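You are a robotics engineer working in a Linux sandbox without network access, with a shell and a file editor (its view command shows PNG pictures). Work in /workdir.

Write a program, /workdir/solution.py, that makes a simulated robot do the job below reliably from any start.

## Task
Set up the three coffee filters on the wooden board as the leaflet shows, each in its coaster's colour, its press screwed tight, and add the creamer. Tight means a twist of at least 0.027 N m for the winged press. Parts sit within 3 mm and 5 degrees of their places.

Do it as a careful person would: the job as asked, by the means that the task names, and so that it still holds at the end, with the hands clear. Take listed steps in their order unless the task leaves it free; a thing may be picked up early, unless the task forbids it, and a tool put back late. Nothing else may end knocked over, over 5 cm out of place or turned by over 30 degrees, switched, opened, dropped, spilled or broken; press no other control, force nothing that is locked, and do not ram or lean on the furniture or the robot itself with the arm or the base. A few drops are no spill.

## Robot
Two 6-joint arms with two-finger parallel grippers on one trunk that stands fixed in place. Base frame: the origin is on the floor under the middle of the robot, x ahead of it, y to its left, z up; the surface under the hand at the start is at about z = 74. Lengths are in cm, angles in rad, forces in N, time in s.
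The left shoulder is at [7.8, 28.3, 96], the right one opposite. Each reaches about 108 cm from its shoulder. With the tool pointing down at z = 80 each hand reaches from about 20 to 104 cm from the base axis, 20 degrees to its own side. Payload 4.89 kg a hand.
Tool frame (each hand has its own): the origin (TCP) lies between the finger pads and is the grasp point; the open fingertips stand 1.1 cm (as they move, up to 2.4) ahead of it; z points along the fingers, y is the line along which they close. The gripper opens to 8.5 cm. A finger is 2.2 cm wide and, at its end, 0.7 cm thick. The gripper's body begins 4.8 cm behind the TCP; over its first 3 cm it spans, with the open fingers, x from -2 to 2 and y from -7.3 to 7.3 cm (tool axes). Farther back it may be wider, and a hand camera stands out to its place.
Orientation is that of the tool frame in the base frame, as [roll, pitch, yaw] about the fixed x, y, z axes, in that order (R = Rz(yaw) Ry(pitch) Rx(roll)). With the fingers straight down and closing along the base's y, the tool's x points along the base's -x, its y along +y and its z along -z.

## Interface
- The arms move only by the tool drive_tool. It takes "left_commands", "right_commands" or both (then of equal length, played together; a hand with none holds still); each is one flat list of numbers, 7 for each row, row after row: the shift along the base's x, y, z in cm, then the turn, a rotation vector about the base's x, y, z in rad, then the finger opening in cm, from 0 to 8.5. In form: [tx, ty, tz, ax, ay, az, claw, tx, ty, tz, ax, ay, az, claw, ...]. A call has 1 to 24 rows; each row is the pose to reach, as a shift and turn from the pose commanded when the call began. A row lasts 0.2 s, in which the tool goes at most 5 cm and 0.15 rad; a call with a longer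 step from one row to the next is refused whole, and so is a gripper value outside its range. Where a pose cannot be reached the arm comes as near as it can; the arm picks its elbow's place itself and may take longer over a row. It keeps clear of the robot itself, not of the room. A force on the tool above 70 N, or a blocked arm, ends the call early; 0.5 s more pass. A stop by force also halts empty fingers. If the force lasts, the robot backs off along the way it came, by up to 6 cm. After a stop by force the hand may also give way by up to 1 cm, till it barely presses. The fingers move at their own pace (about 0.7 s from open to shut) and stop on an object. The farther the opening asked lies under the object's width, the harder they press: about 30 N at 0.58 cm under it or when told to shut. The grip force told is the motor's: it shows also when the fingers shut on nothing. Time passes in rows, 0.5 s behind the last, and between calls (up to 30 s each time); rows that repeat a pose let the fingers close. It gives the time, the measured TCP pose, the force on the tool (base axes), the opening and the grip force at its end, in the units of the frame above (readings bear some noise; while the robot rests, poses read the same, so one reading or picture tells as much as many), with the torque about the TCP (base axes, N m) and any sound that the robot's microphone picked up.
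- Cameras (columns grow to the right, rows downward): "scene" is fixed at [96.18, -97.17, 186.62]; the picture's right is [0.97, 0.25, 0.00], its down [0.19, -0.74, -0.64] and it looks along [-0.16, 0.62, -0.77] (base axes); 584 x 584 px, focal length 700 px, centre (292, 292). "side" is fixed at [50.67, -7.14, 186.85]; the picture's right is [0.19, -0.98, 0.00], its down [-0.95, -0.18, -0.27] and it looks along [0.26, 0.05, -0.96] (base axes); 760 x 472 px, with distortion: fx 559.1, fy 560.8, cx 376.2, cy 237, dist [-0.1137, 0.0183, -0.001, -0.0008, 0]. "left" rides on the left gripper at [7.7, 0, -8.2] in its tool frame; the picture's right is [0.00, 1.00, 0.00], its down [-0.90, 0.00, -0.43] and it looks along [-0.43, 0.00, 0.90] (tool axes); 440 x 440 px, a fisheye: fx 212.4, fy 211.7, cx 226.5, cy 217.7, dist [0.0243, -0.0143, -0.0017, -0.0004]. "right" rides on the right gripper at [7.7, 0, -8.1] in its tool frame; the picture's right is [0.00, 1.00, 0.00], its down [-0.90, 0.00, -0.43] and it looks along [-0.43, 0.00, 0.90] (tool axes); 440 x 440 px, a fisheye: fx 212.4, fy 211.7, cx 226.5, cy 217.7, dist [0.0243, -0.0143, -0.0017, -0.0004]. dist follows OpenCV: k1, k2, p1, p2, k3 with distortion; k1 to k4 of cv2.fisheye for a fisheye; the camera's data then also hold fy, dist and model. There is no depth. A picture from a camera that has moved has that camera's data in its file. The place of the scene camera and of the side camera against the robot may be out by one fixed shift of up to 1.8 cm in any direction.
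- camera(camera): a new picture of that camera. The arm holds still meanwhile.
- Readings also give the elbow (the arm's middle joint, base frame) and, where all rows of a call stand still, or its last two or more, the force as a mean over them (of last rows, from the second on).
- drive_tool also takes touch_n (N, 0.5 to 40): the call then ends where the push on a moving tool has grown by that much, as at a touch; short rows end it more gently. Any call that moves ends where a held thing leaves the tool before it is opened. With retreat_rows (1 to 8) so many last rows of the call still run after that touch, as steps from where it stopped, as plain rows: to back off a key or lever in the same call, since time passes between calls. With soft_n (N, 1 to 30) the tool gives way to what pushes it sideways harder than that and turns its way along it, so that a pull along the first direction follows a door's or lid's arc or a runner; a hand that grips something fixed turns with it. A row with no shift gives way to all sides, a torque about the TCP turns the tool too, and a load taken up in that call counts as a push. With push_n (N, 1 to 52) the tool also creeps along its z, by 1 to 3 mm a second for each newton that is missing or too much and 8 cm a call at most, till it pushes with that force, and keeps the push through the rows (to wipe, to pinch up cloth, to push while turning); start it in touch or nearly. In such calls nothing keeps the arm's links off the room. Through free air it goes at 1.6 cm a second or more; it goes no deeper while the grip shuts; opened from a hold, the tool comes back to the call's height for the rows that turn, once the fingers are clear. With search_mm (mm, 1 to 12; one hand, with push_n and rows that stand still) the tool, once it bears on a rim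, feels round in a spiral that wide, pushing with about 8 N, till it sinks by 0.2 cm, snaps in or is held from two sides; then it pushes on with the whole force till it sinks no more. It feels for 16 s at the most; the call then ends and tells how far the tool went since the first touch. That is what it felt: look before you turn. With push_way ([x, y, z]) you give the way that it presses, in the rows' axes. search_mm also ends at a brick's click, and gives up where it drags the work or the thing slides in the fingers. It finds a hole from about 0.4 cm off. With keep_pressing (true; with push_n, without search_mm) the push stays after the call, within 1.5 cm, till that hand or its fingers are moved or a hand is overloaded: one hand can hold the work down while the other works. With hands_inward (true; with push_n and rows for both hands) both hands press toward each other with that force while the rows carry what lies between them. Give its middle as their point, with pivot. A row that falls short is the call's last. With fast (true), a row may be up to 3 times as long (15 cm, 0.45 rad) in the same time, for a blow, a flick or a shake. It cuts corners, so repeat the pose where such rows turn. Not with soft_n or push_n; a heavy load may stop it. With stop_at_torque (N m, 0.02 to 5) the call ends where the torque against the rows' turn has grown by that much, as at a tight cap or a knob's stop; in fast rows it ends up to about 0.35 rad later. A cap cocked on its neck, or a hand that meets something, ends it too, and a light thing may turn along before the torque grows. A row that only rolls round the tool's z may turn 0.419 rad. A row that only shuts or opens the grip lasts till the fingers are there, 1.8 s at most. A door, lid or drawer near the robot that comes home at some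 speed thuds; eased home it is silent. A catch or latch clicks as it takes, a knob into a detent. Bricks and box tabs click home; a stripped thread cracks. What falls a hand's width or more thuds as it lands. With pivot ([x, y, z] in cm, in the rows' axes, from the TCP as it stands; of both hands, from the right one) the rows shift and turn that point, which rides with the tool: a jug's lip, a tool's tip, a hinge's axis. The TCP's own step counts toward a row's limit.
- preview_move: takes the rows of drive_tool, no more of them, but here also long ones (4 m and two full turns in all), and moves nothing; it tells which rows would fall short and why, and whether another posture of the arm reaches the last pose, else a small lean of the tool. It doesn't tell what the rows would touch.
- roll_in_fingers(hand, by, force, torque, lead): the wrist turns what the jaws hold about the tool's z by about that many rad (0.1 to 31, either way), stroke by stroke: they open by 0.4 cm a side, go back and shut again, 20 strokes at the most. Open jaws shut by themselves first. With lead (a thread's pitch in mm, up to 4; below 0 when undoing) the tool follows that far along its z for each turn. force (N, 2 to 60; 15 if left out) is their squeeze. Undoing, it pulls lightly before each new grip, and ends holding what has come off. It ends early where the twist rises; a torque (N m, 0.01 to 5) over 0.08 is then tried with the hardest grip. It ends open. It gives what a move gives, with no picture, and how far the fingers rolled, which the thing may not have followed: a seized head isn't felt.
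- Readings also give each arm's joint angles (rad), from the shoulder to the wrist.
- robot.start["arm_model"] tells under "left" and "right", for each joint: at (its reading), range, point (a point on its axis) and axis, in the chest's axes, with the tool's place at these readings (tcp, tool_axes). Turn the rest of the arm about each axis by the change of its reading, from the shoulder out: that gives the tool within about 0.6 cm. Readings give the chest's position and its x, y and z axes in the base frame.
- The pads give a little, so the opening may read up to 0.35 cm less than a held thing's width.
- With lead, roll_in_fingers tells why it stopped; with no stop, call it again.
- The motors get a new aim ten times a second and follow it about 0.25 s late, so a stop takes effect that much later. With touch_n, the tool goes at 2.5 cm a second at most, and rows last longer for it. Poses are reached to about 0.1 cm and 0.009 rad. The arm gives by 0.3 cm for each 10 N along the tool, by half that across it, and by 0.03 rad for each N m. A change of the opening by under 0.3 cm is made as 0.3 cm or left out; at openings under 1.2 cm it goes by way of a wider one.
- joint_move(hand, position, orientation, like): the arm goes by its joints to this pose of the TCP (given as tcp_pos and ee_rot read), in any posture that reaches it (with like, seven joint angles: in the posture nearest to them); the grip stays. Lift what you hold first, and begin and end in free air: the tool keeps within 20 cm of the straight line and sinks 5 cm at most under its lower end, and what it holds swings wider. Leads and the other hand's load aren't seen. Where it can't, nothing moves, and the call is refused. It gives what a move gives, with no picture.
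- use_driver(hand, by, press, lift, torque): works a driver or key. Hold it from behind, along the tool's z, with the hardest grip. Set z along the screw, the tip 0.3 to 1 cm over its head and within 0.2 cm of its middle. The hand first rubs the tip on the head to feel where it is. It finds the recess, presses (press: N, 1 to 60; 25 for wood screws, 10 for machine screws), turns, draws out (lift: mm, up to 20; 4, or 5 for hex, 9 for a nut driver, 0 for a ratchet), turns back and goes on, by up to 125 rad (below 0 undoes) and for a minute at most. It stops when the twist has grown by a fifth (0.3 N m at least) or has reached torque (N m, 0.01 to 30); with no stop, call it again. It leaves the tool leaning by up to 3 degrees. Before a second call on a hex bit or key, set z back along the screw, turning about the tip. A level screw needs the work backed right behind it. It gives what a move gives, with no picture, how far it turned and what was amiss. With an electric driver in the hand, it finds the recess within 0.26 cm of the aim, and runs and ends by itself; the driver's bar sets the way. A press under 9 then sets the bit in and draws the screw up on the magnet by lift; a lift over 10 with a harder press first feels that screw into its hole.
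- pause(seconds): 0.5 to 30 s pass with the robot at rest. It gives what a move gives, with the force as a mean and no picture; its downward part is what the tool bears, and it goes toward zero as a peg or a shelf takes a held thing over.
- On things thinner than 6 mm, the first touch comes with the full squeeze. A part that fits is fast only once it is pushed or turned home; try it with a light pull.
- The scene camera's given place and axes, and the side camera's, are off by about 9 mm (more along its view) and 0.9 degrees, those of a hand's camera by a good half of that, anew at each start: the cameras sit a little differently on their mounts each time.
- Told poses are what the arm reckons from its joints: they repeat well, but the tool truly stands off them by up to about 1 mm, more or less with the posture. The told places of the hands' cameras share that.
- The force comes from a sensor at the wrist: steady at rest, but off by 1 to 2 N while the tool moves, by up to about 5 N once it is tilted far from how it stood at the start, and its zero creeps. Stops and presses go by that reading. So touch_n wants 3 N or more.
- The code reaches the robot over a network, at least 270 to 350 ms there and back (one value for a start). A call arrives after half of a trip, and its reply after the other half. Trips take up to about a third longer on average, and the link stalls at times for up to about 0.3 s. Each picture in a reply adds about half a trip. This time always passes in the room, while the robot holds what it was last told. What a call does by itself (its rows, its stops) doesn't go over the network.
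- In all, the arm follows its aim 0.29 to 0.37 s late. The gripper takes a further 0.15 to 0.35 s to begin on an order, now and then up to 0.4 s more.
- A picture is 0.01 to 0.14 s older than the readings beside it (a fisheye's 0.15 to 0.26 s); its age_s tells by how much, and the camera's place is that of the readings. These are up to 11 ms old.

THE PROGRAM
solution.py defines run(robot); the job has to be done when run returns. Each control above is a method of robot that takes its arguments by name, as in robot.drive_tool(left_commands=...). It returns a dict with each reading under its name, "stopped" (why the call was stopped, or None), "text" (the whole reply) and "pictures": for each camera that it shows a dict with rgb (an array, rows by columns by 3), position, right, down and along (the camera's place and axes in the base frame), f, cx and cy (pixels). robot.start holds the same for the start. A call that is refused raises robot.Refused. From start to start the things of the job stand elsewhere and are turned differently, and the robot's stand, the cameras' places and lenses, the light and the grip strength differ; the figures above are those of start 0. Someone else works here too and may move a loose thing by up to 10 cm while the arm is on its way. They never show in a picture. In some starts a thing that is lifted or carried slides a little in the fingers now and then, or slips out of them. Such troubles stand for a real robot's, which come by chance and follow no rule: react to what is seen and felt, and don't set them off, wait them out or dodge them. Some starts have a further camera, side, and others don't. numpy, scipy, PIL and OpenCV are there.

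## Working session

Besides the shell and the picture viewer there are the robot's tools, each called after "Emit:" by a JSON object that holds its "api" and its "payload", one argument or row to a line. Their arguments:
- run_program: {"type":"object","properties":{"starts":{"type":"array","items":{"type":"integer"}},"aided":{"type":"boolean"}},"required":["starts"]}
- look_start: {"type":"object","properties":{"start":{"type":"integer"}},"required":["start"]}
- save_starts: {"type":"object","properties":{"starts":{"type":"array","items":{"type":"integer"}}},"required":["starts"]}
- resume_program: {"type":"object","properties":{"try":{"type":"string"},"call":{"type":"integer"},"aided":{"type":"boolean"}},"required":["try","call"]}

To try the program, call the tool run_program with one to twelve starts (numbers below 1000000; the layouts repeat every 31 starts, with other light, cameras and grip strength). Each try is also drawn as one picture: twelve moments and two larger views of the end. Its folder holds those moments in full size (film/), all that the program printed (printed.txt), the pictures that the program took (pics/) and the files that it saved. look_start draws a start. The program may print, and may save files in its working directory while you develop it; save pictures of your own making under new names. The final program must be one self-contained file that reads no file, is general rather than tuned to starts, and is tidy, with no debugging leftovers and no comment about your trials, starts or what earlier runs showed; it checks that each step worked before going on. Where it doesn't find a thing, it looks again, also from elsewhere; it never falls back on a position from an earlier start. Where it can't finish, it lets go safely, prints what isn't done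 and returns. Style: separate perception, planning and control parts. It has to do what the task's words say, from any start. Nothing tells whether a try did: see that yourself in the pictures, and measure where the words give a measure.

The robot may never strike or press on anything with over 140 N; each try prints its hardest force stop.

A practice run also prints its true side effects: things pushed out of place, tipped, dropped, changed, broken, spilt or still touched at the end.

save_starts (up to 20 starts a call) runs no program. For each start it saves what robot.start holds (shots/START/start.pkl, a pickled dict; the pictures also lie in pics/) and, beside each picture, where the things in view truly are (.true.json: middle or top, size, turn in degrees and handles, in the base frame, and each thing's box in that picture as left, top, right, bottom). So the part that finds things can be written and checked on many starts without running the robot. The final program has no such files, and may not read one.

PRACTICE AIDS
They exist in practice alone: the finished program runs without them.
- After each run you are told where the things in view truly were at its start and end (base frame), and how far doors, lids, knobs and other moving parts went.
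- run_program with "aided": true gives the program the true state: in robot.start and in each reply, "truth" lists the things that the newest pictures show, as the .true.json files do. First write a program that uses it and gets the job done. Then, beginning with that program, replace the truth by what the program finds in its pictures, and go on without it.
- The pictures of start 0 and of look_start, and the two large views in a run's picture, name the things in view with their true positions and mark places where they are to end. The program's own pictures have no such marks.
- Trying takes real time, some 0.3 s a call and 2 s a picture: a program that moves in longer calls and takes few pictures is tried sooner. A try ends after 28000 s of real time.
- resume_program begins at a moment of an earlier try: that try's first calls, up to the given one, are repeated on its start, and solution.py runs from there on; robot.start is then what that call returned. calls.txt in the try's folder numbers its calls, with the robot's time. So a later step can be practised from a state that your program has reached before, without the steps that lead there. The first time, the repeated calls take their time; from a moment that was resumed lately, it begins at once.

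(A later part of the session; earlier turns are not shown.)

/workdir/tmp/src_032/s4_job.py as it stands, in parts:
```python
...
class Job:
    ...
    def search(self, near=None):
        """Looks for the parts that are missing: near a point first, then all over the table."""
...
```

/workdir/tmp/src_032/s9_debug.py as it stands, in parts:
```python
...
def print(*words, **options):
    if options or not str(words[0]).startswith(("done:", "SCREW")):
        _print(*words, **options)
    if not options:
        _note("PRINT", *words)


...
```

```bash
cd /workdir && cat src/s1_perception.py
```

```text
from s0_model import *  # build: drop

# ============================================================================
# Perception
# ============================================================================

BALL = unit(np.array([way for way in itertools.product((-1.0, 0.0, 1.0), repeat=3) if any(way)])) * 1.05
FIELD = 57 * DEG
SURE = 0.42     # the share of an outline that must meet edges to prove that the thing is there


def ramp(values, low, high):
    return np.clip((values - low) / (high - low), 0, 1)


def sample(image, pixels):
    """The image at pixel positions of any shape (..., 2); zero outside it."""
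    grid = pixels.reshape(-1, pixels.shape[-2], 2).astype(np.float32)
    return cv2.remap(image, grid[..., 0], grid[..., 1], cv2.INTER_LINEAR).reshape(pixels.shape[:-1] + image.shape[2:])


class Picture:
    """A hand camera's picture, with what in it is robot, what is table, and the colour of each pixel."""

    def __init__(self, data, robot_pieces, mount, world):
        self.focal, self.centre = np.array([data["f"], data["fy"]]), np.array([data["cx"], data["cy"]])
        self.distortion = np.append(np.asarray(data["dist"])[::-1], 1.0)
        self.told = shift(*data["position"])
        self.told[:3, :3] = np.column_stack([data["right"], data["down"], data["along"]])
        self.rgb, self.shape = data["rgb"], data["rgb"].shape[:2]
        self.robot = [(centres[:, None] + radius * BALL).reshape(-1, 3) for centres, radius in robot_pieces]
        self.interpret(mount, world)

    def interpret(self, mount, world):
        """Reads the picture with what is now known of the camera's mount and of the table."""
        self.frame = self.told @ mount
        self.back, self.eye = inverse(self.frame), self.frame[:3, 3]
        offsets = (np.dstack(np.meshgrid(*map(np.arange, self.shape[::-1]))) - self.centre) / self.focal
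        angles = np.linspace(0, 1.6, 400)
        angle = np.interp(np.linalg.norm(offsets, axis=-1), angles * np.polyval(self.distortion, angles ** 2), angles)
        rays = np.dstack([unit(offsets) * np.sin(angle)[..., None], np.cos(angle)]) @ self.frame[:3, :3].T
        ground = self.eye + rays * ((TABLE - self.eye[2]) / np.minimum(rays[..., 2], -1e-3))[..., None]
        self.clear = (angle < FIELD) & ~self.silhouette(self.robot, 3)
        if world.board is None:
            self.board = np.zeros(self.shape, bool)
            self.table = self.clear & (np.abs(ground[..., 0] - 72) < 25) & (np.abs(ground[..., 1]) < 45)
        else:
            local = carry(inverse(world.board), ground)[..., :2]
            low, high = np.transpose(TABLE_SPAN)
            self.table = self.clear & ((local > low + 0.8) & (local < high - 0.8)).all(-1)
            self.board = self.clear & self.silhouette(world.board_clouds(), 2)
            self.table &= ~self.board & ~self.silhouette(world.leaflet_clouds(), 2)
        self.read_colours()

    def lens(self, points):
        """Pixels of points given in the camera's frame."""
        angle = np.arctan2(np.linalg.norm(points[..., :2], axis=-1), points[..., 2])
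        radius = angle * np.polyval(self.distortion, np.minimum(angle, 1.2) ** 2)
        return unit(points[..., :2]) * radius[..., None] * self.focal + self.centre

    def project(self, points):
        return self.lens(points @ self.back[:3, :3].T + self.back[:3, 3])

    def silhouette(self, clouds, grown=0):
        """The pixels that convex clouds of points cover, grown by so many pixels."""
        mask = np.zeros(self.shape, np.uint8)
        for cloud in clouds:
            local = carry(self.back, cloud)
            local = local[unit(local)[:, 2] > np.cos(85 * DEG)]
            if len(local) > 2:
                cv2.fillConvexPoly(mask, cv2.convexHull(np.round(self.lens(local) * 16).astype(np.int32)), 1, shift=4)
        return cv2.dilate(mask, np.ones((2 * grown + 1,) * 2)) > 0

    def covered(self, parts, grown=0):
        return self.silhouette([carry(part.frame, solid.corners) for part in parts for solid in part.kind.solids], grown)

    def read_colours(self):
        """Sorts pixels by how their hue differs from the table's, which takes out light and colour cast."""
        rgb = self.rgb.astype(np.float32) + 3
        smooth = np.log(cv2.GaussianBlur(rgb, (0, 0), 0.9))
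        logs = np.dstack([smooth[..., 0] - smooth[..., 1], smooth[..., 2] - smooth[..., 1], smooth.mean(-1)])
        wood = np.median(logs[self.table if self.table.sum() > 500 else self.clear], axis=0)
        self.image = cv2.GaussianBlur(rgb, (0, 0), 0.6) / np.float32(np.exp(wood[2]))
        self.hues = logs - wood
        red, blue = self.hues[..., 0], self.hues[..., 1]
        self.tints = {"red": ramp(red, 0.2, 0.4) * ramp(blue, -0.55, -0.3),
                      "gold": ramp(-blue, 0.22, 0.4),
                      "blue": ramp(blue - red, 0.7, 1.0)}
        self.tints["grey"] = ramp(blue - red, 0.06, 0.16) * (1 - self.tints["blue"])
        self.tints["grey"] *= np.where(self.board, ramp(self.hues[..., 2], -0.4, -0.15), 1)
        self.wood = np.clip(1 - sum(self.tints.values()), 0, 1)

    def sharpness(self, point):
        """Pixels per square cm of a level surface at the point; zero where the view is poor."""
        way = self.eye - point
        distance = np.linalg.norm(way)
        if way[2] < 0.35 * distance or not sample(self.clear.view(np.uint8), self.project(point + 2 * BALL)).any():
            return 0.0
        return self.focal.prod() * way[2] / distance ** 3


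# A shape to be seen in a picture: its frame is in the camera's, and below the floor it is hidden.
Outline = namedtuple("Outline", "picture usable kind frame floor", defaults=[-1.0])
Fit = namedtuple("Fit", "values support count")


def fit_edges(place, start, spread, reaches):
    """Moves outlines onto the edges in pictures.

    place(values) lists the outlines. spread: how far each value is expected to lie from its
    start. reaches: how far, in cm, each round looks for an edge. The support is the share of
    the outlines that met one.
    """
    values, prior = np.array(start, float), np.diag(1 / np.array(spread, float) ** 2)
    for reach in reaches:
        varied = [place(values + step) for step in 1e-4 * np.eye(len(values))]
        slopes, offsets, weights = [np.zeros((0, len(values)))], [np.zeros(0)], [np.zeros(0)]
        for index, (picture, usable, kind, frame, floor) in enumerate(place(values)):
            points, tangents = kind.outline(inverse(frame)[:3, 3])
            pixels = picture.lens(carry(frame, points))
            seen = (sample(usable.view(np.uint8), pixels) > 0) & (points[:, 2] > floor)
            if not seen.any():
                continue
            points, tangents, pixels = points[seen], tangents[seen], pixels[seen]
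            normals = unit(picture.lens(carry(frame, points + 0.01 * tangents)) - pixels)[:, ::-1] * [-1, 1]
            scale = picture.focal[0] / np.linalg.norm(frame[:3, 3])
            offset, weight = nearest_edges(picture.image, pixels, normals, max(0.9, reach * scale))
            slopes.append(np.column_stack([((picture.lens(carry(other[index].frame, points)) - pixels) * normals).sum(1)
                                           for other in varied]) / 1e-4)
            offsets.append(offset)
            weights.append(weight)
        slope, offset, weight = map(np.concatenate, (slopes, offsets, weights))
        values += np.linalg.solve(slope.T @ (slope * weight[:, None]) + prior,
                                  slope.T @ (weight * offset) - prior @ (values - start))
    return Fit(values, weight.mean() if len(weight) else 0.0, len(weight))


def nearest_edges(image, pixels, normals, reach):
    """Offsets along the normals to the best edge nearby, and how much to trust each."""
    steps = np.arange(-3 * reach - 1, 3 * reach + 1.01, 0.25)
    profiles = sample(image, pixels[:, None] + steps[:, None] * normals[:, None])
    change = np.linalg.norm(profiles[:, 6:] - profiles[:, :-6], axis=2)
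    peaks = change[:, 1:-1] * ((change[:, 1:-1] >= change[:, 2:]) & (change[:, 1:-1] > change[:, :-2]))
    steps = steps[4:-4]
    scores = peaks ** 2 / (peaks ** 2 + 0.12 ** 2) * np.exp(-(steps / reach) ** 2 / 2)
    return steps[scores.argmax(1)], scores.max(1)


def find_coasters(picture):
    """The board's frame and the colours of its three large coasters in their order, or None."""
    cell = 0.25
    xs, ys = np.arange(50, 100, cell), np.arange(-45, 45, cell)
    pixels = picture.project(np.dstack([*np.meshgrid(xs, ys, indexing="ij"),
                                        np.full((len(xs), len(ys)), TABLE + BOARD_HEIGHT + COASTER_HEIGHT)]))
    radius = np.hypot(*np.meshgrid(*[np.arange(-20, 21) * cell] * 2))
    ring, hole, round_it = (radius > 2.5) & (radius < 3.3), radius < 1.5, (radius > 4.2) & (radius < 5)
    template = ring / ring.sum() - hole / hole.sum() - round_it / round_it.sum()
    scores = {colour: cv2.dilate(cv2.filter2D(sample(picture.tints[colour] * picture.clear, pixels), -1, template),
                                 np.ones((3, 3))) for colour in COLOURS}
    best = (0.35, None)
    for angle, order in itertools.product(np.arange(-12, 13, 2) * DEG, itertools.permutations(COLOURS)):
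        along = np.array([-np.sin(angle), np.cos(angle)]) / cell
        row = [np.roll(scores[colour], np.round(-place * along).astype(int), (0, 1))
               for colour, place in zip(order, COASTER_PLACES)]
        total = (np.min(row, axis=0) + np.mean(row, axis=0)) / 2
        i, j = np.unravel_index(total.argmax(), total.shape)
        if total[i, j] > best[0]:
            best = (total[i, j], (shift(xs[i], ys[j], TABLE) @ turn(Z * angle), order))
    return best[1]


def calibrate(pictures, board):
    """The true mounts of the hand cameras and the board's frame, from views of the coasters."""
    sides = list(pictures)
    coasters = [(COASTER, y) for y in COASTER_PLACES] + [(SMALL_COASTER, CREAMER_PLACE)]

    def unpack(values):
        return (board @ shift(*values[:2]) @ turn(Z * values[2]),
                {side: nudge(values[3 + 6 * i:]) for i, side in enumerate(sides)})

    def place(values):
        frame, mounts = unpack(values)
        seen = [(picture, inverse(picture.told @ mounts[side]) @ frame) for side in sides for picture in pictures[side]]
        return [Outline(picture, picture.clear, kind, local @ shift(0, y, BOARD_HEIGHT))
                for picture, local in seen for kind, y in coasters]

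    spread = [1.0, 1.0, 0.05] + ([0.4] * 3 + [0.008] * 3) * len(sides)
    fit = fit_edges(place, np.zeros(len(spread)), spread, (1.0, 1.0, 0.8, 0.8, 0.6, 0.6, 0.35, 0.35, 0.2, 0.15, 0.1, 0.1))
    return (*unpack(fit.values), fit.support)


def find_leaflet(pictures, board):
    """The frame under the middle of the leaflet's lower edge: paper just inside its border, wood just outside."""
    def border(inset):
        half = LEAFLET_WIDTH / 2 - inset
        flat = ([(y, inset) for y in np.linspace(-18, 18, 13)]
                + [(y, up) for y in (-half, half) for up in np.linspace(2, 14, 6)])
        return np.array([(up * np.sin(LEAFLET_LEAN), y, LEAFLET_FOOT + up * np.cos(LEAFLET_LEAN)) for y, up in flat])

    frame = board @ shift(x=25)
    for step, count in ((2.5, 4), (1.0, 3), (0.4, 3)):
        steps = np.arange(-count, count + 1) * step
        frames = np.array([frame @ shift(x, y) @ turn(Z * angle * 1.5 * DEG)
                           for x, y, angle in itertools.product(steps, repeat=3)])
        score = sum(sign * sample((2 * picture.wood - 1) * picture.table,
                                  picture.project(carry(frames, border(-sign * step)))).sum(1)
                    for picture in pictures for sign in (-1, 1))
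        frame = frames[score.argmax()]
    return frame


Sighting = namedtuple("Sighting", "gain quality kind frame")
Candidate = namedtuple("Candidate", "part support gain")
CELL = 0.2


def evidence(picture, colour, others):
    """Per pixel: 1 where it has the colour, -1 where it is bare table, 0 where it tells nothing."""
    return (picture.tints[colour] - picture.wood) * (picture.table & ~picture.covered(others, 2))


def evidence_anywhere(picture, colour, others):
    """The same, also on the board and in front of things of another colour."""
    alike = [other for other in others if other.colour == colour or (colour == "grey" and other.kind in RESTS)]
    values = picture.tints[colour] - picture.wood * ~picture.covered(others, 2)
    return values * ((picture.table | picture.board) & ~picture.covered(alike, 2))


def best_views(pictures, point, count):
    ranked = sorted(((picture.sharpness(point), index) for index, picture in enumerate(pictures)), reverse=True)
    return [index for sharpness, index in ranked[:count] if sharpness > 0]


def template(kind, frame, eye, half):
    """The silhouette that the eye sees on the level z = 0, in cells: 1 where it shows the thing's colour.

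    A polished press mirrors the table in the faces that throw the view downwards; they are 2.
    """
    def cells(points):
        flat = eye + (points - eye) * eye[2] / np.maximum(eye[2] - points[..., 2:], 2.0)
        return np.round((flat[..., :2] / CELL + half) * 16).astype(np.int32)

    layers = np.zeros((2 * half + 1, 2 * half + 1), np.uint8)
    for solid in kind.solids if (eye - frame[:3, 3]) @ frame[:3, 2] > 0 else kind.solids[::-1]:
        cv2.fillConvexPoly(layers, cv2.convexHull(cells(carry(frame, solid.corners))), 1 + (kind is PRESS), shift=4)
        if kind is PRESS:
            facets = solid.facets @ frame[:3, :3].T + frame[:3, 3]
            normals = unit(np.cross(facets[:, 2] - facets[:, 0], facets[:, 3] - facets[:, 1]))
            sight = unit(eye - frame[:3, 3])
            facing = normals @ sight
            gleaming = (facing > 0) & (2 * facing * normals[:, 2] - sight[2] > 0.05)
            cv2.fillPoly(layers, list(cells(facets[gleaming])), 1, shift=4)
    return layers


def match_silhouettes(pictures, maps, kind, rests, spot, reach=3.0):
    """For each way the kind may rest near the spot: where its silhouettes fit the evidence best."""
    corners = carry(rests[0], kind.corners)
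    level = corners[:, 2].mean()
    centre, span = np.append(spot, TABLE + level), int(reach / CELL)
    gains, areas = np.zeros((2, len(rests), 2 * span + 1, 2 * span + 1))
    for index in best_views(pictures, centre, 4):
        picture, eye = pictures[index], pictures[index].eye - centre
        stretch = np.abs(corners[:, 2] - level).max() * (np.hypot(*eye[:2]) + 4) / max(eye[2] - level, 2.0)
        half = int(min(np.hypot(*corners[:, :2].T).max() + stretch + 0.5, 12) / CELL)
        steps = np.arange(-half - span, half + span + 1) * CELL
        patch = sample(maps[index], picture.project(centre + np.dstack(np.meshgrid(steps, steps, [0.0]))))
        mirrored = np.maximum(0.6 * patch, 0.06 * patch)
        weight = picture.sharpness(centre) * CELL ** 2
        for number, rest in enumerate(rests):
            layers = template(kind, shift(z=-level) @ rest, eye, half)
            for layer, values in ((1, patch), (2, mirrored))[:1 + (kind is PRESS)]:
                shape = (layers == layer).astype(np.float32)
                gains[number] += weight * cv2.matchTemplate(values, shape, cv2.TM_CCORR)
                areas[number] += weight * cv2.matchTemplate(np.abs(values), shape, cv2.TM_CCORR)
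    found = []
    for rest, gain, area in zip(rests, gains, areas):
        peak = np.unravel_index(gain.argmax(), gain.shape)
        top = np.argwhere(gain >= gain[peak] - 0.03 * abs(gain[peak]))
        middle = top[np.abs(top - peak).max(1) <= 3].mean(0)[::-1]
        frame = shift(*(spot + (middle - span) * CELL), TABLE) @ rest
        found.append(Sighting(gain[peak], gain[peak] / (area[peak] + 20), kind, frame))
    return found


def coloured_spots(pictures, maps, board, levels):
    """Places on the table over which, at one of the levels, the views agree that there is something of the colour."""
    cell, share = 0.5, 0.0
    xs, ys = np.meshgrid(*(np.arange(*span, cell) for span in TABLE_SPAN), indexing="ij")
    for level in levels:
        points = carry(board, np.dstack([xs, ys, np.full(xs.shape, level)]))
        total, weights = 0.0, 2.0
        for picture, values in zip(pictures, maps):
            way = picture.eye - points
            sharpness = picture.focal.prod() * np.maximum(way[..., 2], 0) / np.linalg.norm(way, axis=-1) ** 3
            values = sample(values, picture.project(points)) * sharpness
            total, weights = total + np.maximum(values, 0), weights + np.abs(values)
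        possible = (level < 5) | (np.abs(xs) < BOARD_SPAN[0][1])
        share = np.maximum(share, cv2.GaussianBlur(ramp(total / weights, 0.3, 0.7) * possible, (0, 0), 1.2 / cell))
    peaks = np.argwhere((share >= cv2.dilate(share, np.ones((9, 9)))) & (share > 0.05))
    spots = []
    for peak in sorted(map(tuple, peaks), key=lambda peak: -share[peak]):
        if all(np.linalg.norm(points[peak][:2] - spot) > 2.5 for spot in spots):
            spots.append(points[peak][:2])
    return spots[:8]


def in_front(picture, part, others):
    """The usable pixels for a part: no robot, and none of the parts that stand nearer to the camera."""
    distance = np.linalg.norm(part.middle - picture.eye)
    return picture.clear & ~picture.covered(
        [other for other in others if other is not part and np.linalg.norm(other.middle - picture.eye) < distance], 2)


def fit_loose(pictures, part, others, free=False):
    """Refines where a loose part stands or lies: on the table or, if free, at any height and tilt."""
    views = [(picture, in_front(picture, part, others)) for picture in pictures]
    spot = shift(*part.middle)
    rest = inverse(spot) @ part.frame

    def frame(values):
        return spot @ nudge(values) @ rest

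    turning = 0.2 if part.kind is PRESS or part.lying else 1e-4
    spread = (0.5, 0.5, 0.4, 0.1, 0.1, turning) if free else (0.5, 0.5, 1e-4, 1e-5, 1e-5, turning)
    reaches = (0.5, 0.4, 0.3, 0.25) * free + (0.2, 0.15, 0.12, 0.08, 0.05)
    fit = fit_edges(lambda values: [Outline(picture, usable, part.kind, picture.back @ frame(values))
                                    for picture, usable in views], np.zeros(6), spread, reaches)
    return frame(fit.values), fit


def turned_to_knobs(pictures, cup):
    """The cup's frame, turned about its axis to where its dark knobs stand out from what is beside them."""
    frames = np.array([cup.frame @ turn(Z * angle) for angle in np.arange(0, 360, 2) * DEG])
    points = carry(frames, np.array(list(itertools.product((2.85, 3.1, 3.35), (-0.2, 0, 0.2), (3.5, 3.8)))))
    back, tally = inverse(cup.frame), np.zeros((2, len(frames)))
    for picture in pictures:
        pixels = picture.project(points)
        hidden = CUP.solids[0].hides(carry(back, points).reshape(-1, 3), carry(back, picture.eye[None])[0])
        seen = ~hidden.reshape(len(frames), -1) * sample(picture.clear.view(np.uint8), pixels)
        hues = sample(picture.hues, pixels)
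        strange = np.hypot(hues[..., 0] + 0.15, hues[..., 1] - 0.2) + 0.7 * hues[..., 2]
        beside = np.minimum(np.roll(strange, 9, 0), np.roll(strange, -9, 0))
        likeness = np.clip(beside - strange, -0.1, 0.6) - 0.5 * np.clip(strange, 0, 1)
        tally += [(likeness * seen).mean(1), seen.mean(1)]
    score, count = sum(np.roll(tally, step + half, 1) for step in range(-2, 3) for half in (0, 90))
    lowest = points[..., 2].min(1)
    return frames[np.where(np.minimum(lowest, np.roll(lowest, 90)) > TABLE, score / (count + 1.5), -np.inf).argmax()]


def settle_on(pictures, sightings, colour, others, free=False):
    """Parts fitted to the rival sightings at one place, with the share of each outline that meets edges."""
    rivals = []
    for sighting in sorted(sightings, key=lambda sighting: -sighting.gain):
        alike = any(rival.kind is sighting.kind and rival.frame[:3, 2] @ sighting.frame[:3, 2] > 0.9
                    and abs(rival.frame[:3, 0] @ sighting.frame[:3, 0]) > 0.8
                    and abs(rival.frame[2, 3] - sighting.frame[2, 3]) < 1.0 for rival in rivals)
        if not rivals or (not alike and sighting.gain > 0.55 * rivals[0].gain and len(rivals) < (14 if free else 8)):
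            rivals.append(sighting)
    fitted = []
    for rival in rivals:
        part = Part(rival.kind, colour, rival.frame)
        views = [pictures[index] for index in best_views(pictures, part.middle, 3)]
        if len(views) < 1 + free:
            continue
        if part.kind is CUP:
            part.frame = turned_to_knobs(views, part)
        part.frame, fit = fit_loose(views, part, others, free)
        if fit.support - 0.1 * free > 0.25:
            fitted.append(Candidate(part, fit.support - 0.1 * free, rival.gain))
    return fitted


def likeliest(candidates):
    """The candidate that best accounts for both the edges and the colour seen."""
    most = max(candidate.gain for candidate in candidates)
    return max(candidates, key=lambda candidate: candidate.support + 0.3 * candidate.gain / most)


def find_parts(pictures, world, wanted, fallen=False):
    """Those of the wanted (kind, colour) that the pictures show, beside the parts already known.

    fallen: whether they may lie anyhow, also on the board and on other things.
    The presses come last: they are faint, and would be seen in any other grey thing.
    """
    found, wanted = [], list(wanted)
    for colour, presses in [(colour, False) for colour in (*COLOURS, "grey")] + [("grey", True)]:
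        while kinds := [kind for kind in RESTS if (kind, colour) in wanted and (kind is PRESS) == presses]:
            part = find_one(pictures, world, world.parts + found, kinds, colour, fallen)
            if part is None:
                break
            found.append(part)
            wanted.remove((part.kind, colour))
    return found


def find_one(pictures, world, known, kinds, colour, fallen):
    """The clearest part of that colour, and of one of the kinds, that is not yet known; or None."""
    rings = [world.ring(tint) for tint in (*COLOURS, "grey")]
    maps = [evidence_anywhere(picture, colour, known + rings) if fallen else evidence(picture, colour, known)
            for picture in pictures]

    def sightings_at(spot, groups):
        seen = [sighting for kind in kinds for rests in groups(kind)
                for sighting in match_silhouettes(pictures, maps, kind, rests, spot)]
        least = max(25, 0.5 * max(sighting.gain for sighting in seen))
        return [sighting for sighting in seen if sighting.quality > (0.35 if sighting.kind is PRESS else 0.45)
                and sighting.gain > least and not any(overlap(sighting, part) for part in known)
                and not world.in_board(carry(sighting.frame, sighting.kind.corners))]

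    spots = coloured_spots(pictures, maps, world.board, (1.4, 4, 7, 10, 13, 16) if fallen else (1.4,))
    places = [(spot, sightings_at(spot, lambda kind: RESTS[kind] + FALLEN[kind] * fallen)) for spot in spots]
    places.sort(key=lambda place: -max((sighting.gain for sighting in place[1]), default=0))
    candidates = []
    for spot, sightings in places:
        candidates += settle_on(pictures, sightings, colour, known)
        if candidates and likeliest(candidates).support > (0.55 if fallen else 0):
            return likeliest(candidates).part
    for spot in spots[:3] if fallen else ():
        sightings = sightings_at(spot, lambda kind: [rests for floor in world.floors(spot)
                                                     for rests in odd_rests(kind, floor)])
        candidates += settle_on(pictures, sightings, colour, known, free=True)
    return likeliest(candidates).part if candidates else None


def overlap(sighting, part):
    gap = (sighting.frame @ shift(z=sighting.kind.height / 2))[:3, 3] - part.middle
    return (np.linalg.norm(gap[:2]) < 0.75 * (sighting.kind.radius + part.kind.radius)
            and abs(gap[2]) < (sighting.kind.height + part.kind.height) / 2 - 1.0)


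def is_gone(picture, part, others):
    """Whether the picture clearly shows bare table, and no outline, where the part was."""
    if picture.sharpness(part.middle) < 25:
        return False
    values = evidence(picture, part.colour, [other for other in others if other is not part])
    shown = np.abs(values[picture.covered([part])]).sum() / picture.sharpness(part.middle)
    sighting = match_silhouettes([picture], [values], part.kind, [rest_of(part)], part.middle[:2], 0.6)[0]
    return (shown > 2.0 * part.kind.radius ** 2 and sighting.quality < 0.25
            and fit_loose([picture], part, others)[1].support < 0.28)


def find_again(picture, part, others):
    """The frame of a loose part that is still about where it was, or None."""
    others = [other for other in others if other is not part]
    frame, fit = fit_loose([picture], part, others)
    if fit.support < SURE and part.on_table and picture.sharpness(part.middle):
        rests = all_round(rest_of(part), range(-30, 31, 6) if part.lying or part.kind is PRESS else [0])
        best = max(match_silhouettes([picture], [evidence(picture, part.colour, others)], part.kind, rests,
                                     part.middle[:2]), key=lambda sighting: sighting.gain)
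        if best.quality < 0.35:
            return None
        frame, fit = max((frame, fit), fit_loose([picture], Part(part.kind, part.colour, best.frame), others),
                         key=lambda entry: entry[1].support)
    return frame if fit.support > 0.28 else None


def fit_pose(views, kind, frame, axes, spread, starts=(np.zeros(6),), floor=-1.0, lead=0.04,
             reaches=(0.2, 0.15, 0.12, 0.08, 0.05, 0.05)):
    """Refines a frame by small shifts and turns along the given axes, from the best of several starts.

    views: pictures with their usable pixels. The first start is the expected one, and is kept unless
    another has more support by the lead.
    """
    def moved(values):
        return axes @ nudge(values) @ inverse(axes) @ frame

    def place(values):
        return [Outline(picture, usable, kind, picture.back @ moved(values), floor) for picture, usable in views]

    fits = [fit_edges(place, start, spread, reaches) for start in starts]
    fit = max(fits, key=lambda fit: fit.support + lead * (fit is fits[0]))
    return moved(fit.values), fit


def fit_in_hand(picture, tool, part, others):
    """The frame of the held part, which may have slid or swung between the pads; None if too little of it shows."""
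    depths = np.append(np.arange(0, part.kind.sag, 0.35), -0.35)
    slides = [np.append(-depth * tool[2, :3], np.zeros(3)) for depth in depths]
    swings = [np.array([0, 0, 0, 0, angle * DEG, 0]) for angle in (-16, -8, 8, 16)]
    frame, fit = fit_pose([(picture, in_front(picture, part, others))], part.kind, part.frame, tool,
                          (0.08, 0.05, 0.08, 0.002, 0.012, 0.002), slides + swings, lead=0.08)
    return frame if fit.support > 0.35 and fit.count > 45 else None


def fit_on_stack(pictures, part, others, loose=False):
    """The frame of a part on its coaster or stack; if loose, it may also sit high or askew."""
    spread = (0.3, 0.3, 0.25, 0.04, 0.04, 1e-4) if loose else (0.3, 0.3, 0.05, 1e-4, 1e-4, 1e-4)
    starts = [np.zeros(6)] + [np.append(step, np.zeros(3)) for step in circle(0.3, 0, 4)]
    if loose:
        starts += [np.array([0, 0, 0.4, *(0.14 * way[:2]), 0]) for way in circle(1, 0, 4)] + [0.9 * np.eye(6)[2]]
    floor = part.kind.sink - 0.05 if part.kind in (GLASS, CREAMER, PLATE, CUP) else -1.0
    return fit_pose([(picture, in_front(picture, part, others)) for picture in pictures], part.kind, part.frame,
                    shift(*part.frame[:3, 3]), spread, starts, floor)


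def shows_colour(pictures, part, others):
    """Whether the part's silhouette is filled with its colour."""
    if part.colour == "grey":
        return True
    tints = [picture.tints[part.colour][picture.covered([part]) & in_front(picture, part, others)]
             for picture in pictures]
    return np.concatenate(tints + [[0.0]]).mean() > 0.7


def fit_knobs(picture, cup, others):
    """The frame of a cup on its stack, with the heading that its knobs now have."""
    frame = fit_on_stack([picture], cup, others)[0]
    frame = turned_to_knobs([picture], Part(CUP, cup.colour, shift(*(frame - cup.frame)[:2, 3]) @ cup.frame))
    return fit_pose([(picture, in_front(picture, cup, others))], CUP, frame, shift(*frame[:3, 3]),
                    (0.1, 0.1, 1e-4, 1e-5, 1e-5, 0.1), floor=CUP.sink, reaches=(0.15, 0.1, 0.08, 0.05, 0.05))[0]


def fit_in_cup(pictures, press, cup):
    """The frame of a press that stands in a cup, with its wing at any heading.

    In there it mirrors the cup and shows fewer of its edges than other parts; the support allows for that.
    """
    opening = carry(cup.frame, circle(2.2, CUP.height, 20))
    above = carry(press.frame, np.vstack([circle(1.3, z, 12) for z in (3.6, 5.6)]))
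    views = [(picture, picture.clear & picture.silhouette([opening, above])) for picture in pictures]
    starts = [np.array([0, 0, TABLE + level - press.frame[2, 3], 0, 0, angle * DEG])
              for level in (THREAD_START, THREAD_END, PRESS.seat) for angle in range(0, 180, 15)]
    frame, fit = fit_pose(views, PRESS, press.frame, shift(*press.frame[:3, 3]), (0.1, 0.1, 0.2, 0.02, 0.02, 0.2), starts,
                          reaches=(0.15, 0.1, 0.08, 0.05))
    return frame, fit._replace(support=fit.support / 0.72)


def sits_right(kind, offset):
    """Whether a part that stands so far off its seat is home; a press may be anywhere on its thread."""
    lowest = THREAD_END - PRESS.seat if kind is PRESS else 0.0
    return (np.linalg.norm(offset[:2, 3]) < 0.55 and lowest - 0.4 < offset[2, 3] < 0.35
            and tilt_of(offset) < 4.5 * DEG)
```

```bash
cd /workdir && ls runs/032_start100/pics | wc -l; ls runs/032_start100/pics | tail -8; wc -l runs/032_start100/calls.txt; head -5 runs/032_start100/calls.txt | cut -c1-250
```

```text
324
744_left.json
744_left.png
746_left.json
746_left.png
748_left.json
748_left.png
750_left.json
750_left.png
691 runs/032_start100/calls.txt
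1 1.9 s drive_tool
2 3.9 s drive_tool
3 6.2 s drive_tool
4 8.9 s drive_tool
5 9.3 s camera
```

```bash
cd /workdir && ls runs/032_start100/pics/*.png | xargs -n1 basename | tr '\n' ' '; cat dev/v.py; cat src/s9_debug.py
```

```text
000_left.png 000_right.png 000_scene.png 000_side.png 006_right.png 009_right.png 011_right.png 014_right.png 016_right.png 019_right.png 021_right.png 024_right.png 026_right.png 029_right.png 033_left.png 035_left.png 038_left.png 040_left.png 043_left.png 045_left.png 048_left.png 050_left.png 053_left.png 057_left.png 062_left.png 068_left.png 076_left.png 079_left.png 083_left.png 088_left.png 096_left.png 098_left.png 103_left.png 109_left.png 116_left.png 120_left.png 123_left.png 129_left.png 136_left.png 139_left.png 143_left.png 148_left.png 155_left.png 159_right.png 163_right.png 168_right.png 174_right.png 179_left.png 182_left.png 187_left.png 193_left.png 197_right.png 200_right.png 202_right.png 204_right.png 206_right.png 208_right.png 211_right.png 215_right.png 220_right.png 227_right.png 230_right.png 234_right.png 239_right.png 246_right.png 249_right.png 252_right.png 256_right.png 263_right.png 265_right.png 269_right.png 276_right.png 284_right.png 288_right.png 293_right.png 303_left.png 334_left.png 336_left.png 343_left.png 345_left.png 353_left.png 357_left.png 364_left.png 366_left.png 368_left.png 376_left.png 378_left.png 386_right.png 390_right.png 395_right.png 403_right.png 405_right.png 408_right.png 410_right.png 412_right.png 414_right.png 418_right.png 424_right.png 433_right.png 436_right.png 440_right.png 449_right.png 479_right.png 481_right.png 488_right.png 490_right.png 498_right.png 502_right.png 509_right.png 511_right.png 517_right.png 520_right.png 526_right.png 534_right.png 536_right.png 538_right.png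 540_right.png 543_right.png 545_right.png 549_right.png 554_right.png 563_right.png 566_right.png 570_right.png 578_right.png 608_right.png 615_right.png 617_right.png 625_right.png 627_right.png 636_right.png 638_right.png 645_left.png 648_left.png 652_left.png 665_left.png 667_left.png 669_left.png 673_right.png 676_right.png 680_right.png 692_right.png 694_right.png 697_right.png 700_left.png 704_left.png 709_left.png 721_left.png 723_left.png 725_left.png 727_left.png 729_left.png 731_left.png 734_left.png 736_left.png 738_left.png 740_left.png 742_left.png 744_left.png 746_left.png 748_left.png 750_left.png from logs import *
import os
def show(run,idx,kind=None,size=440,full=True):
    L=load(run); ims=[]
    for i in idx:
        r=L[i]; p=pic(r); w=world_of(r); im=bright(p.rgb).copy()
        outline(im,p.clear,(255,0,255))
        for q in w.parts:
            if np.linalg.norm(q.middle-p.eye)<28: draw_part(im,p,q)
        cv2.putText(im,f'{i} {r["where"][:30]}',(4,14),0,.45,(255,255,0),1)
        ims.append(im)
    return ims
if __name__=='__main__':
    ims=[]
    for a in sys.argv[1:]:
        run,idx=a.split(':'); ims+=show(run,[int(i) for i in idx.split(',')])
    if os.path.exists('/workdir/tmp/a.png'): os.remove('/workdir/tmp/a.png')
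    grid(ims,min(3,len(ims)))
from s4_job import *  # build: drop
import pickle as _pickle, time as _time, sys as _sys, traceback as _tb
_run, _look, _photo, _drive = run, Job.look, Rig.photograph, Rig.drive
_LOG = []
_KIND = {"glass": GLASS, "plate": PLATE, "cup": CUP, "lid": LID, "creamer": CREAMER, "press": PRESS}
_STATE = dict(calls=0, rig=None)


def _note(*words):
    rig = _STATE["rig"]
    with open("trace.txt", "a") as f:
        print(f"[{_STATE['calls']:4d} {rig.state['time_s'] if rig else 0:7.1f}]", *words, file=f)


def _fault(error):
    if isinstance(error, _Abort):
        raise error
    if not isinstance(error, Trouble):
        print(_tb.format_exc())


class _Abort(BaseException):
    pass


def _where(depth=2):
    names, frame = [], _sys._getframe(depth)
    while frame and len(names) < 4:
        if not frame.f_code.co_name.startswith("_"):
            names.append(frame.f_code.co_name)
        frame = frame.f_back
    return "<".join(names)


def _photograph(self, side):
    reply = self.robot.camera(camera=side)
    _STATE["calls"] += 1
    self.last_truth = reply.get("truth")
    self.last_data = reply["pictures"][side]
    return self.last_data


def _logged_drive(self, side, frames, **options):
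    _STATE["rig"] = self
    _STATE["calls"] += 1
    if _STATE["calls"] > 2200:
        raise _Abort("too many calls")
    try:
        return _drive(self, side, frames, **options)
    finally:
        pose = ARMS[side].poses(self.frame(side)[None])[0]
        _note(side[0].upper(), len(frames), options or "", pose[:3].round(2), (pose[3:] / DEG).round(0), "w", self.opening[side].__round__(2), self.width(side),
              self.state[f"{side}_grip_force"], "F", self.force(side), "Tz", self.twist(side), (self.state["stopped"] or "")[:30],
              [l for l in self.state["text"].splitlines() if any(w in l for w in ("sound", "heard", "thud", "crack", "click", "microphone"))] or "", _where())


def _true_of(part, truth):
    best = None
    for t in truth or []:
        words = t["name"].split()
        if _KIND.get(words[-1]) is part.kind and part.colour in (words[0], "grey"):
            d = np.array(t["centre"]) - part.middle
            if best is None or np.linalg.norm(d) < np.linalg.norm(best[0]):
                best = (d, t)
    return best


def _versus(label, part, truth):
    best = _true_of(part, truth)
    if best:
        _note("   TRUTH", label, part, "true-believed", best[0].round(2), "true", best[1]["centre"], "tilt", best[1]["tilt"], "/", round(tilt_of(part.frame) / DEG, 1),
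              "yaw", best[1]["yaw"], "/", round(heading(part.frame[:, 0]) / DEG))


def _logged_look(self, side):
    picture = _look(self, side)
    record = dict(side=side, data=dict(self.rig.last_data), truth=self.rig.last_truth, mount=self.mounts[side],
                  frames={s: self.rig.frame(s) for s in SIDES}, widths={s: self.rig.width(s) for s in SIDES},
                  board=self.world.board, time=self.rig.state["time_s"], index=len(_LOG), where=_where(), colours=self.world.colours,
                  parts=[(p.kind.name, p.colour, p.frame, p.placed) for p in self.world.parts], leaflet=self.world.leaflet,
                  load=None if self.loads[side] is None else (self.loads[side].part.kind.name, self.loads[side].frame))
    _note("LOOK", len(_LOG), side, _where())
    _LOG.append(None)
    with open("log.pkl", "ab") as f:
        _pickle.dump(record, f)
    return picture


_measure, _regrip, _fit_on_stack, _print = Job.measure_load, Job.regrip, fit_on_stack, print


def _logged_measure(self, side, picture):
    before = self.loads[side].frame
    result = _measure(self, side, picture)
    change = self.loads[side].frame @ inverse(before)
    _note("   LOAD moved", (self.loads[side].frame - before)[:3, 3].round(2), (Rotation.from_matrix(change[:3, :3]).as_rotvec() / DEG).round(1))
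    _versus("load", self.loads[side].part, self.rig.last_truth)
    return result


def _logged_regrip(self, picture, part, tool, limit):
    try:
        return _regrip(self, picture, part, tool, limit)
    finally:
        _versus("regrip", part, self.rig.last_truth)


def fit_on_stack(pictures, part, others, **options):
    frame, fit = _fit_on_stack(pictures, part, others, **options)
    _note("   STACK", len(pictures), part, options, (frame - part.frame)[:3, 3].round(2), "support", round(fit.support, 2))
    _versus("stack", Part(part.kind, part.colour, frame), _STATE["rig"].last_truth)
    return frame, fit


_knobs, _fit_in_cup = Job.knobs, fit_in_cup


def _logged_knobs(self, side, cup):
    result = _knobs(self, side, cup)
    _versus("knobs", cup, self.rig.last_truth)
    _versus("knobs", [s for s in self.stacks.values() if cup in s][0][3], self.rig.last_truth)
    return result


def fit_in_cup(pictures, press, cup):
    frame, fit = _fit_in_cup(pictures, press, cup)
    _note("   INCUP", frame[:3, 3].round(2), "support", round(fit.support, 2), fit.count)
    _versus("incup", Part(PRESS, "grey", frame), _STATE["rig"].last_truth)
    return frame, fit


Job.knobs = _logged_knobs


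def print(*words, **options):
    if options or not str(words[0]).startswith(("done:", "SCREW")):
        _print(*words, **options)
    if not options:
        _note("PRINT", *words)


Rig.photograph, Rig.drive, Job.look, Job.measure_load, Job.regrip = _photograph, _logged_drive, _logged_look, _logged_measure, _logged_regrip


def run(robot):
    np.set_printoptions(suppress=True, linewidth=200)
    try:
        _run(robot)
    except (Exception, _Abort):
        print(_tb.format_exc())
    print("cpu", round(_time.process_time(), 1), "sim", _STATE["rig"].state["time_s"])
```

View /workdir/runs/032_start100/film.png

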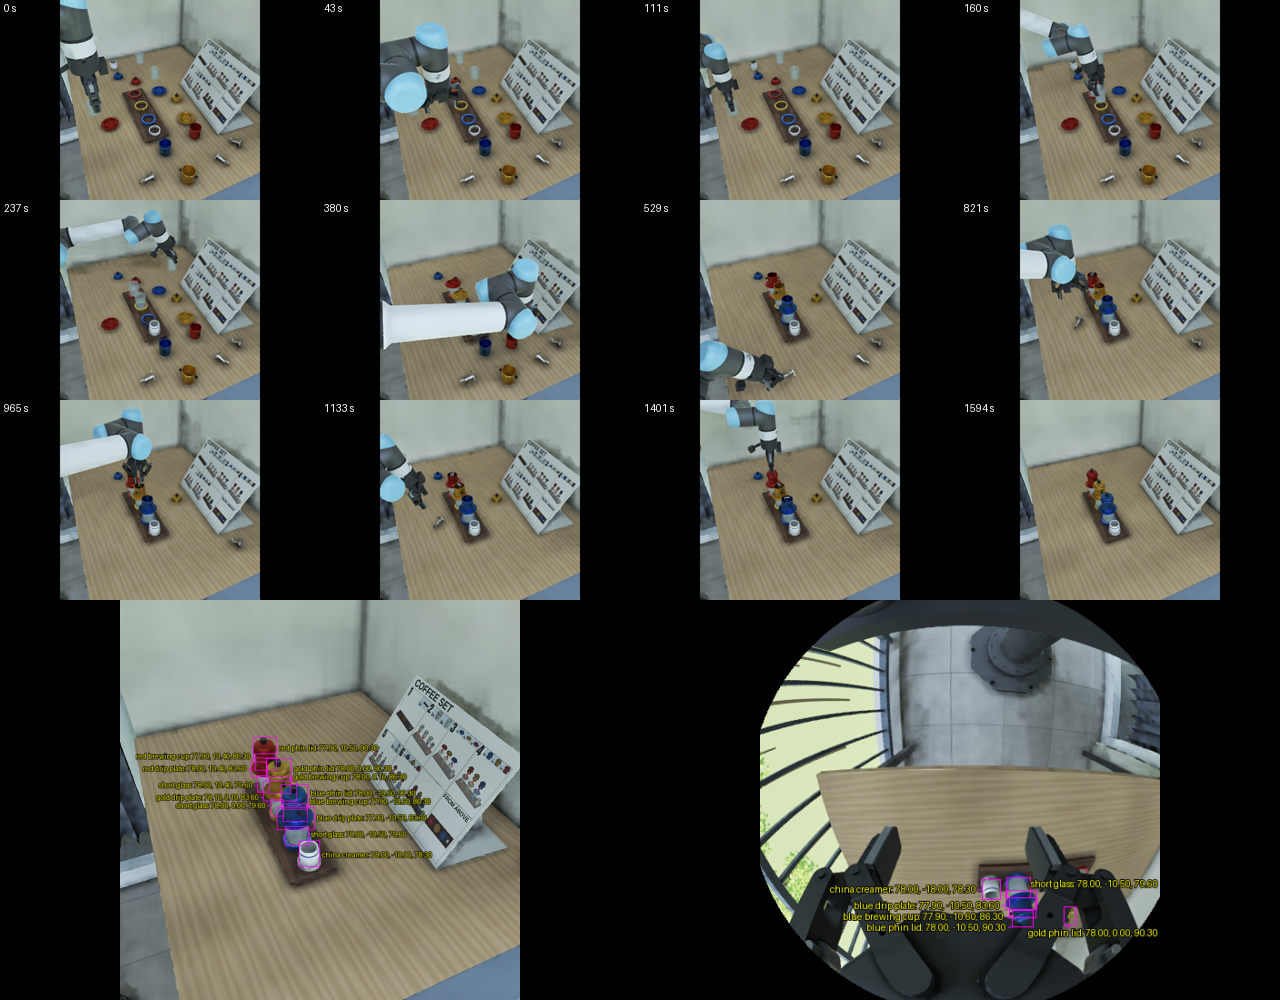

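```bash
cd /workdir && cat > tmp/mont.py <<'E'
import sys, cv2, numpy as np, glob
run=sys.argv[1]; ids=sys.argv[2].split(','); 
crop=[int(v) for v in sys.argv[3].split(',')] if len(sys.argv)>3 else [0,0,440,440]
ims=[]
for i in ids:
    f=glob.glob(f'/workdir/runs/{run}/pics/{int(i):03d}_*.png')[0]
    im=cv2.imread(f)[crop[1]:crop[3],crop[0]:crop[2]]
    im=cv2.resize(im,(330,330),interpolation=cv2.INTER_CUBIC)
    im=np.clip((im/255.)**0.7*255,0,255).astype(np.uint8)
    cv2.putText(im,f.split('/')[-1],(4,14),0,.5,(0,255,255),1)
    ims.append(im)
while len(ims)%4: ims.append(np.zeros_like(ims[0]))
cv2.imwrite('/workdir/tmp/a.png',np.vstack([np.hstack(ims[i:i+4]) for i in range(0,len(ims),4)]))
E
python3 tmp/mont.py 032_start100 353,357,364,366,368,376,378,648,652,665,667,669 100,60,360,320
```

```text
(no output)
```

View /workdir/tmp/a.png

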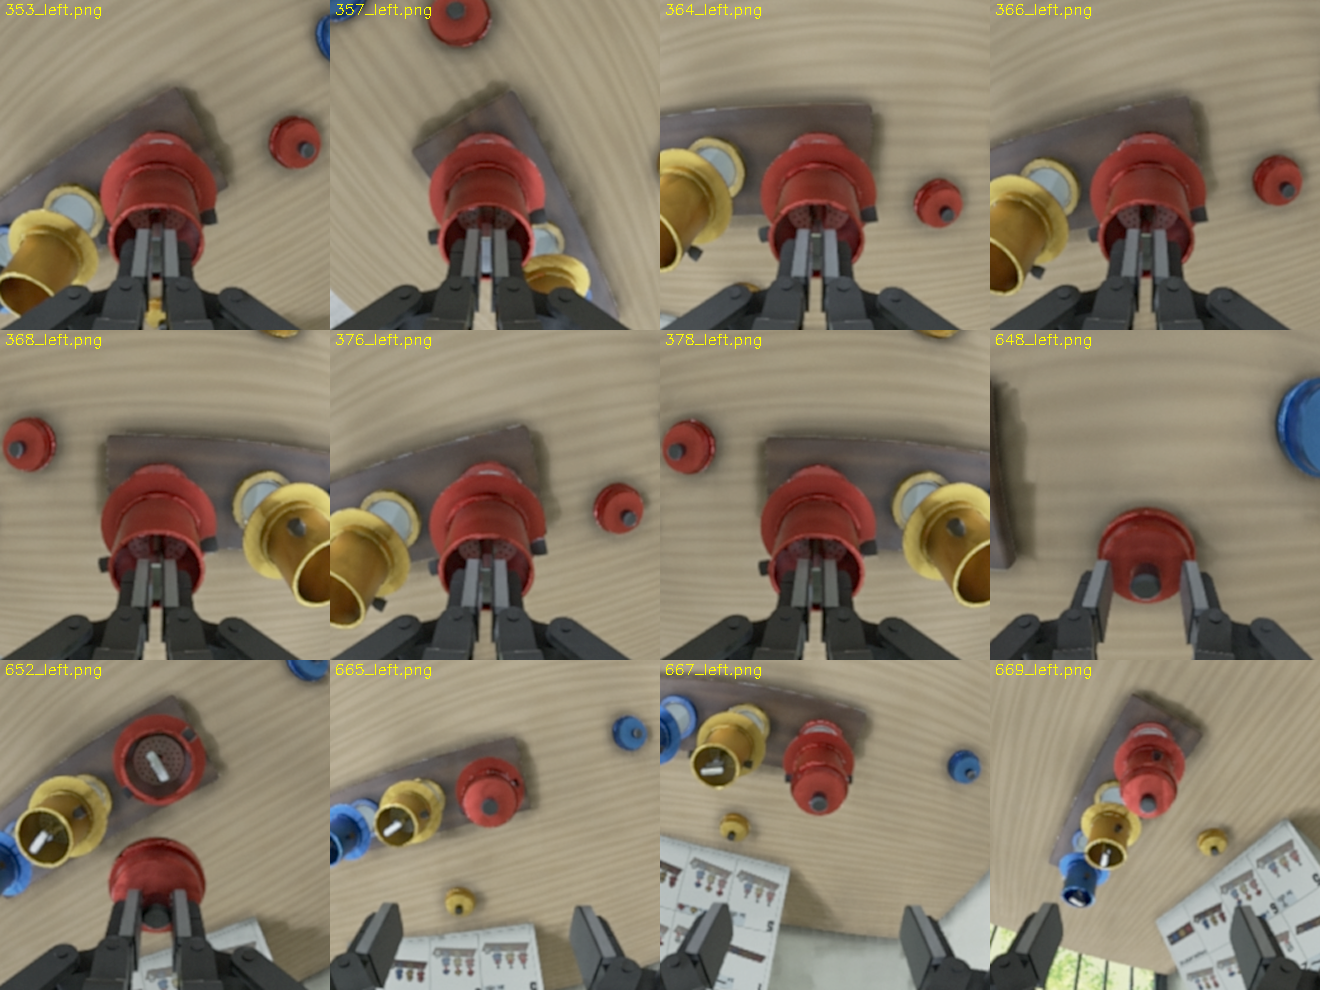

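```bash
cd /workdir && cat > dev/t_align.py <<'E'
import glob,re,numpy as np
errs=[];ends=[]
for f in sorted(glob.glob('/workdir/runs/0[12]*_start*/trace.txt')):
    last=None
    for l in open(f):
        if 'TRUTH knobs' in l and ' cup ' in l:
            m=re.search(r'yaw (\S+) / (\S+)',l)
            try: t,b=float(m[1]),float(m[2])
            except: continue
            errs.append(((t-b+90)%180-90,f.split('/')[-2],l.split()[4:6]))
e=np.array([x[0] for x in errs]); print(len(e),np.percentile(e,[0,1,5,25,50,75,95,99,100]))
print(np.histogram(e,np.arange(-8.5,9))[0])
print([x for x in errs if abs(x[0])>5][:30])
E
python3 dev/t_align.py; grep -h "TRUTH knobs" runs/028_start55/trace.txt | grep cup | head -30 | cut -c1-200
```

```text
1387 [-81.  -3.  -1.   0.   0.   1.   3.   6.  86.]
[  1   0   1   1   2   9  38 232 699 256  63  22  24  17  10   1   2]
[(34.0, '015_start1', ['knobs', 'gold']), (36.0, '015_start1', ['knobs', 'gold']), (-80.0, '015_start1', ['knobs', 'blue']), (-81.0, '015_start1', ['knobs', 'blue']), (8.0, '015_start3', ['knobs', 'red']), (-6.0, '015_start3', ['knobs', 'red']), (-8.0, '015_start3', ['knobs', 'red']), (7.0, '015_start3', ['knobs', 'gold']), (-13.0, '015_start3', ['knobs', 'gold']), (6.0, '015_start3', ['knobs', 'gold']), (86.0, '015_start3', ['knobs', 'blue']), (6.0, '015_start4', ['knobs', 'red']), (6.0, '015_start4', ['knobs', 'red']), (6.0, '015_start5', ['knobs', 'red']), (8.0, '015_start5', ['knobs', 'red']), (6.0, '015_start5', ['knobs', 'gold']), (6.0, '015_start5', ['knobs', 'gold']), (6.0, '015_start5', ['knobs', 'gold']), (6.0, '027_start36', ['knobs', 'blue']), (6.0, '027_start43', ['knobs', 'gold']), (-44.0, '027_start52', ['knobs', 'blue']), (-44.0, '028_start37', ['knobs', 'blue']), (6.0, '028_start50', ['knobs', 'blue']),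 (-63.0, '028_start50', ['knobs', 'blue'])]
[ 386   882.6]    TRUTH knobs red cup true-believed [ 0.01 -0.11 -0.  ] true [73.0, 5.6, 86.3] tilt 0 / 0.0 yaw 115.0 / -66
[ 388   885.4]    TRUTH knobs red cup true-believed [-0.1  -0.05 -0.  ] true [73.0, 5.7, 86.3] tilt 0 / 0.0 yaw 114.0 / -65
[ 395   899.0]    TRUTH knobs red cup true-believed [ 0.05 -0.11 -0.  ] true [73.0, 5.6, 86.3] tilt 0 / 0.0 yaw 114.0 / 113
[ 397   901.9]    TRUTH knobs red cup true-believed [-0.09 -0.03 -0.  ] true [73.0, 5.7, 86.3] tilt 0 / 0.0 yaw 113.0 / 113
[ 404   916.2]    TRUTH knobs red cup true-believed [-0.04 -0.15 -0.  ] true [73.1, 5.6, 86.3] tilt 0 / 0.0 yaw 30.0 / -150
[ 408   922.0]    TRUTH knobs red cup true-believed [-0.15 -0.08 -0.  ] true [73.1, 5.5, 86.3] tilt 0 / 0.0 yaw -60.0 / -60
[ 410   924.3]    TRUTH knobs red cup true-believed [-0.12  0.01 -0.  ] true [73.1, 5.6, 86.3] tilt 0 / 0.0 yaw -90.0 / 90
[ 478  1082.5]    TRUTH knobs gold cup true-believed [ 0.05 -0.04 -0.  ] true [73.1, -4.8, 86.3] tilt 0 / 0.0 yaw -13.0 / -14
[ 480  1085.2]    TRUTH knobs gold cup true-believed [-0.09 -0.06 -0.  ] true [73.1, -4.9, 86.3] tilt 1 / 0.0 yaw -13.0 / -13
[ 487  1098.9]    TRUTH knobs gold cup true-believed [-0.04 -0.06 -0.  ] true [73.0, -4.9, 86.3] tilt 0 / 0.0 yaw -14.0 / 164
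[ 489  1101.6]    TRUTH knobs gold cup true-believed [-0.1  -0.01 -0.  ] true [73.1, -4.8, 86.3] tilt 0 / 0.0 yaw -15.0 / 166
[ 496  1115.3]    TRUTH knobs gold cup true-believed [ 0.02 -0.02 -0.  ] true [73.1, -4.8, 86.3] tilt 0 / 0.0 yaw -96.0 / -96
[ 500  1121.2]    TRUTH knobs gold cup true-believed [-0.12 -0.06 -0.  ] true [73.2, -4.9, 86.3] tilt 0 / 0.0 yaw 173.0 / -6
[ 502  1123.8]    TRUTH knobs gold cup true-believed [-0.07  0.05 -0.  ] true [73.2, -4.9, 86.3] tilt 0 / 0.0 yaw 102.0 / 102
[ 504  1125.7]    TRUTH knobs gold cup true-believed [-0.06  0.06 -0.  ] true [73.2, -4.9, 86.3] tilt 0 / 0.0 yaw 90.0 / -90
[ 568  1270.7]    TRUTH knobs blue cup true-believed [0.02 0.25 0.  ] true [73.0, -15.4, 86.3] tilt 0 / 0.0 yaw -152.0 / -149
[ 575  1284.5]    TRUTH knobs blue cup true-believed [-0.14 -0.05 -0.  ] true [73.1, -15.4, 86.3] tilt 0 / 0.0 yaw -152.0 / 28
[ 577  1287.2]    TRUTH knobs blue cup true-believed [-0.03  0.08 -0.  ] true [73.1, -15.4, 86.3] tilt 0 / 0.0 yaw -152.0 / 29
[ 584  1300.9]    TRUTH knobs blue cup true-believed [-0.09 -0.03 -0.  ] true [73.1, -15.4, 86.3] tilt 0 / 0.0 yaw -153.0 / 27
[ 586  1303.6]    TRUTH knobs blue cup true-believed [-0.16 -0.02 -0.  ] true [73.0, -15.5, 86.3] tilt 0 / 0.0 yaw 123.0 / 123
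[ 595  1320.5]    TRUTH knobs blue cup true-believed [-0.12 -0.07 -0.  ] true [73.2, -15.4, 86.3] tilt 0 / 0.0 yaw 32.0 / -148
[ 602  1334.5]    TRUTH knobs blue cup true-believed [ 0.04 -0.04 -0.  ] true [73.0, -15.3, 86.3] tilt 0 / 0.0 yaw -78.0 / -77
[ 604  1336.4]    TRUTH knobs blue cup true-believed [-0.06 -0.13 -0.  ] true [72.9, -15.4, 86.3] tilt 0 / 0.0 yaw -90.0 / 90
```

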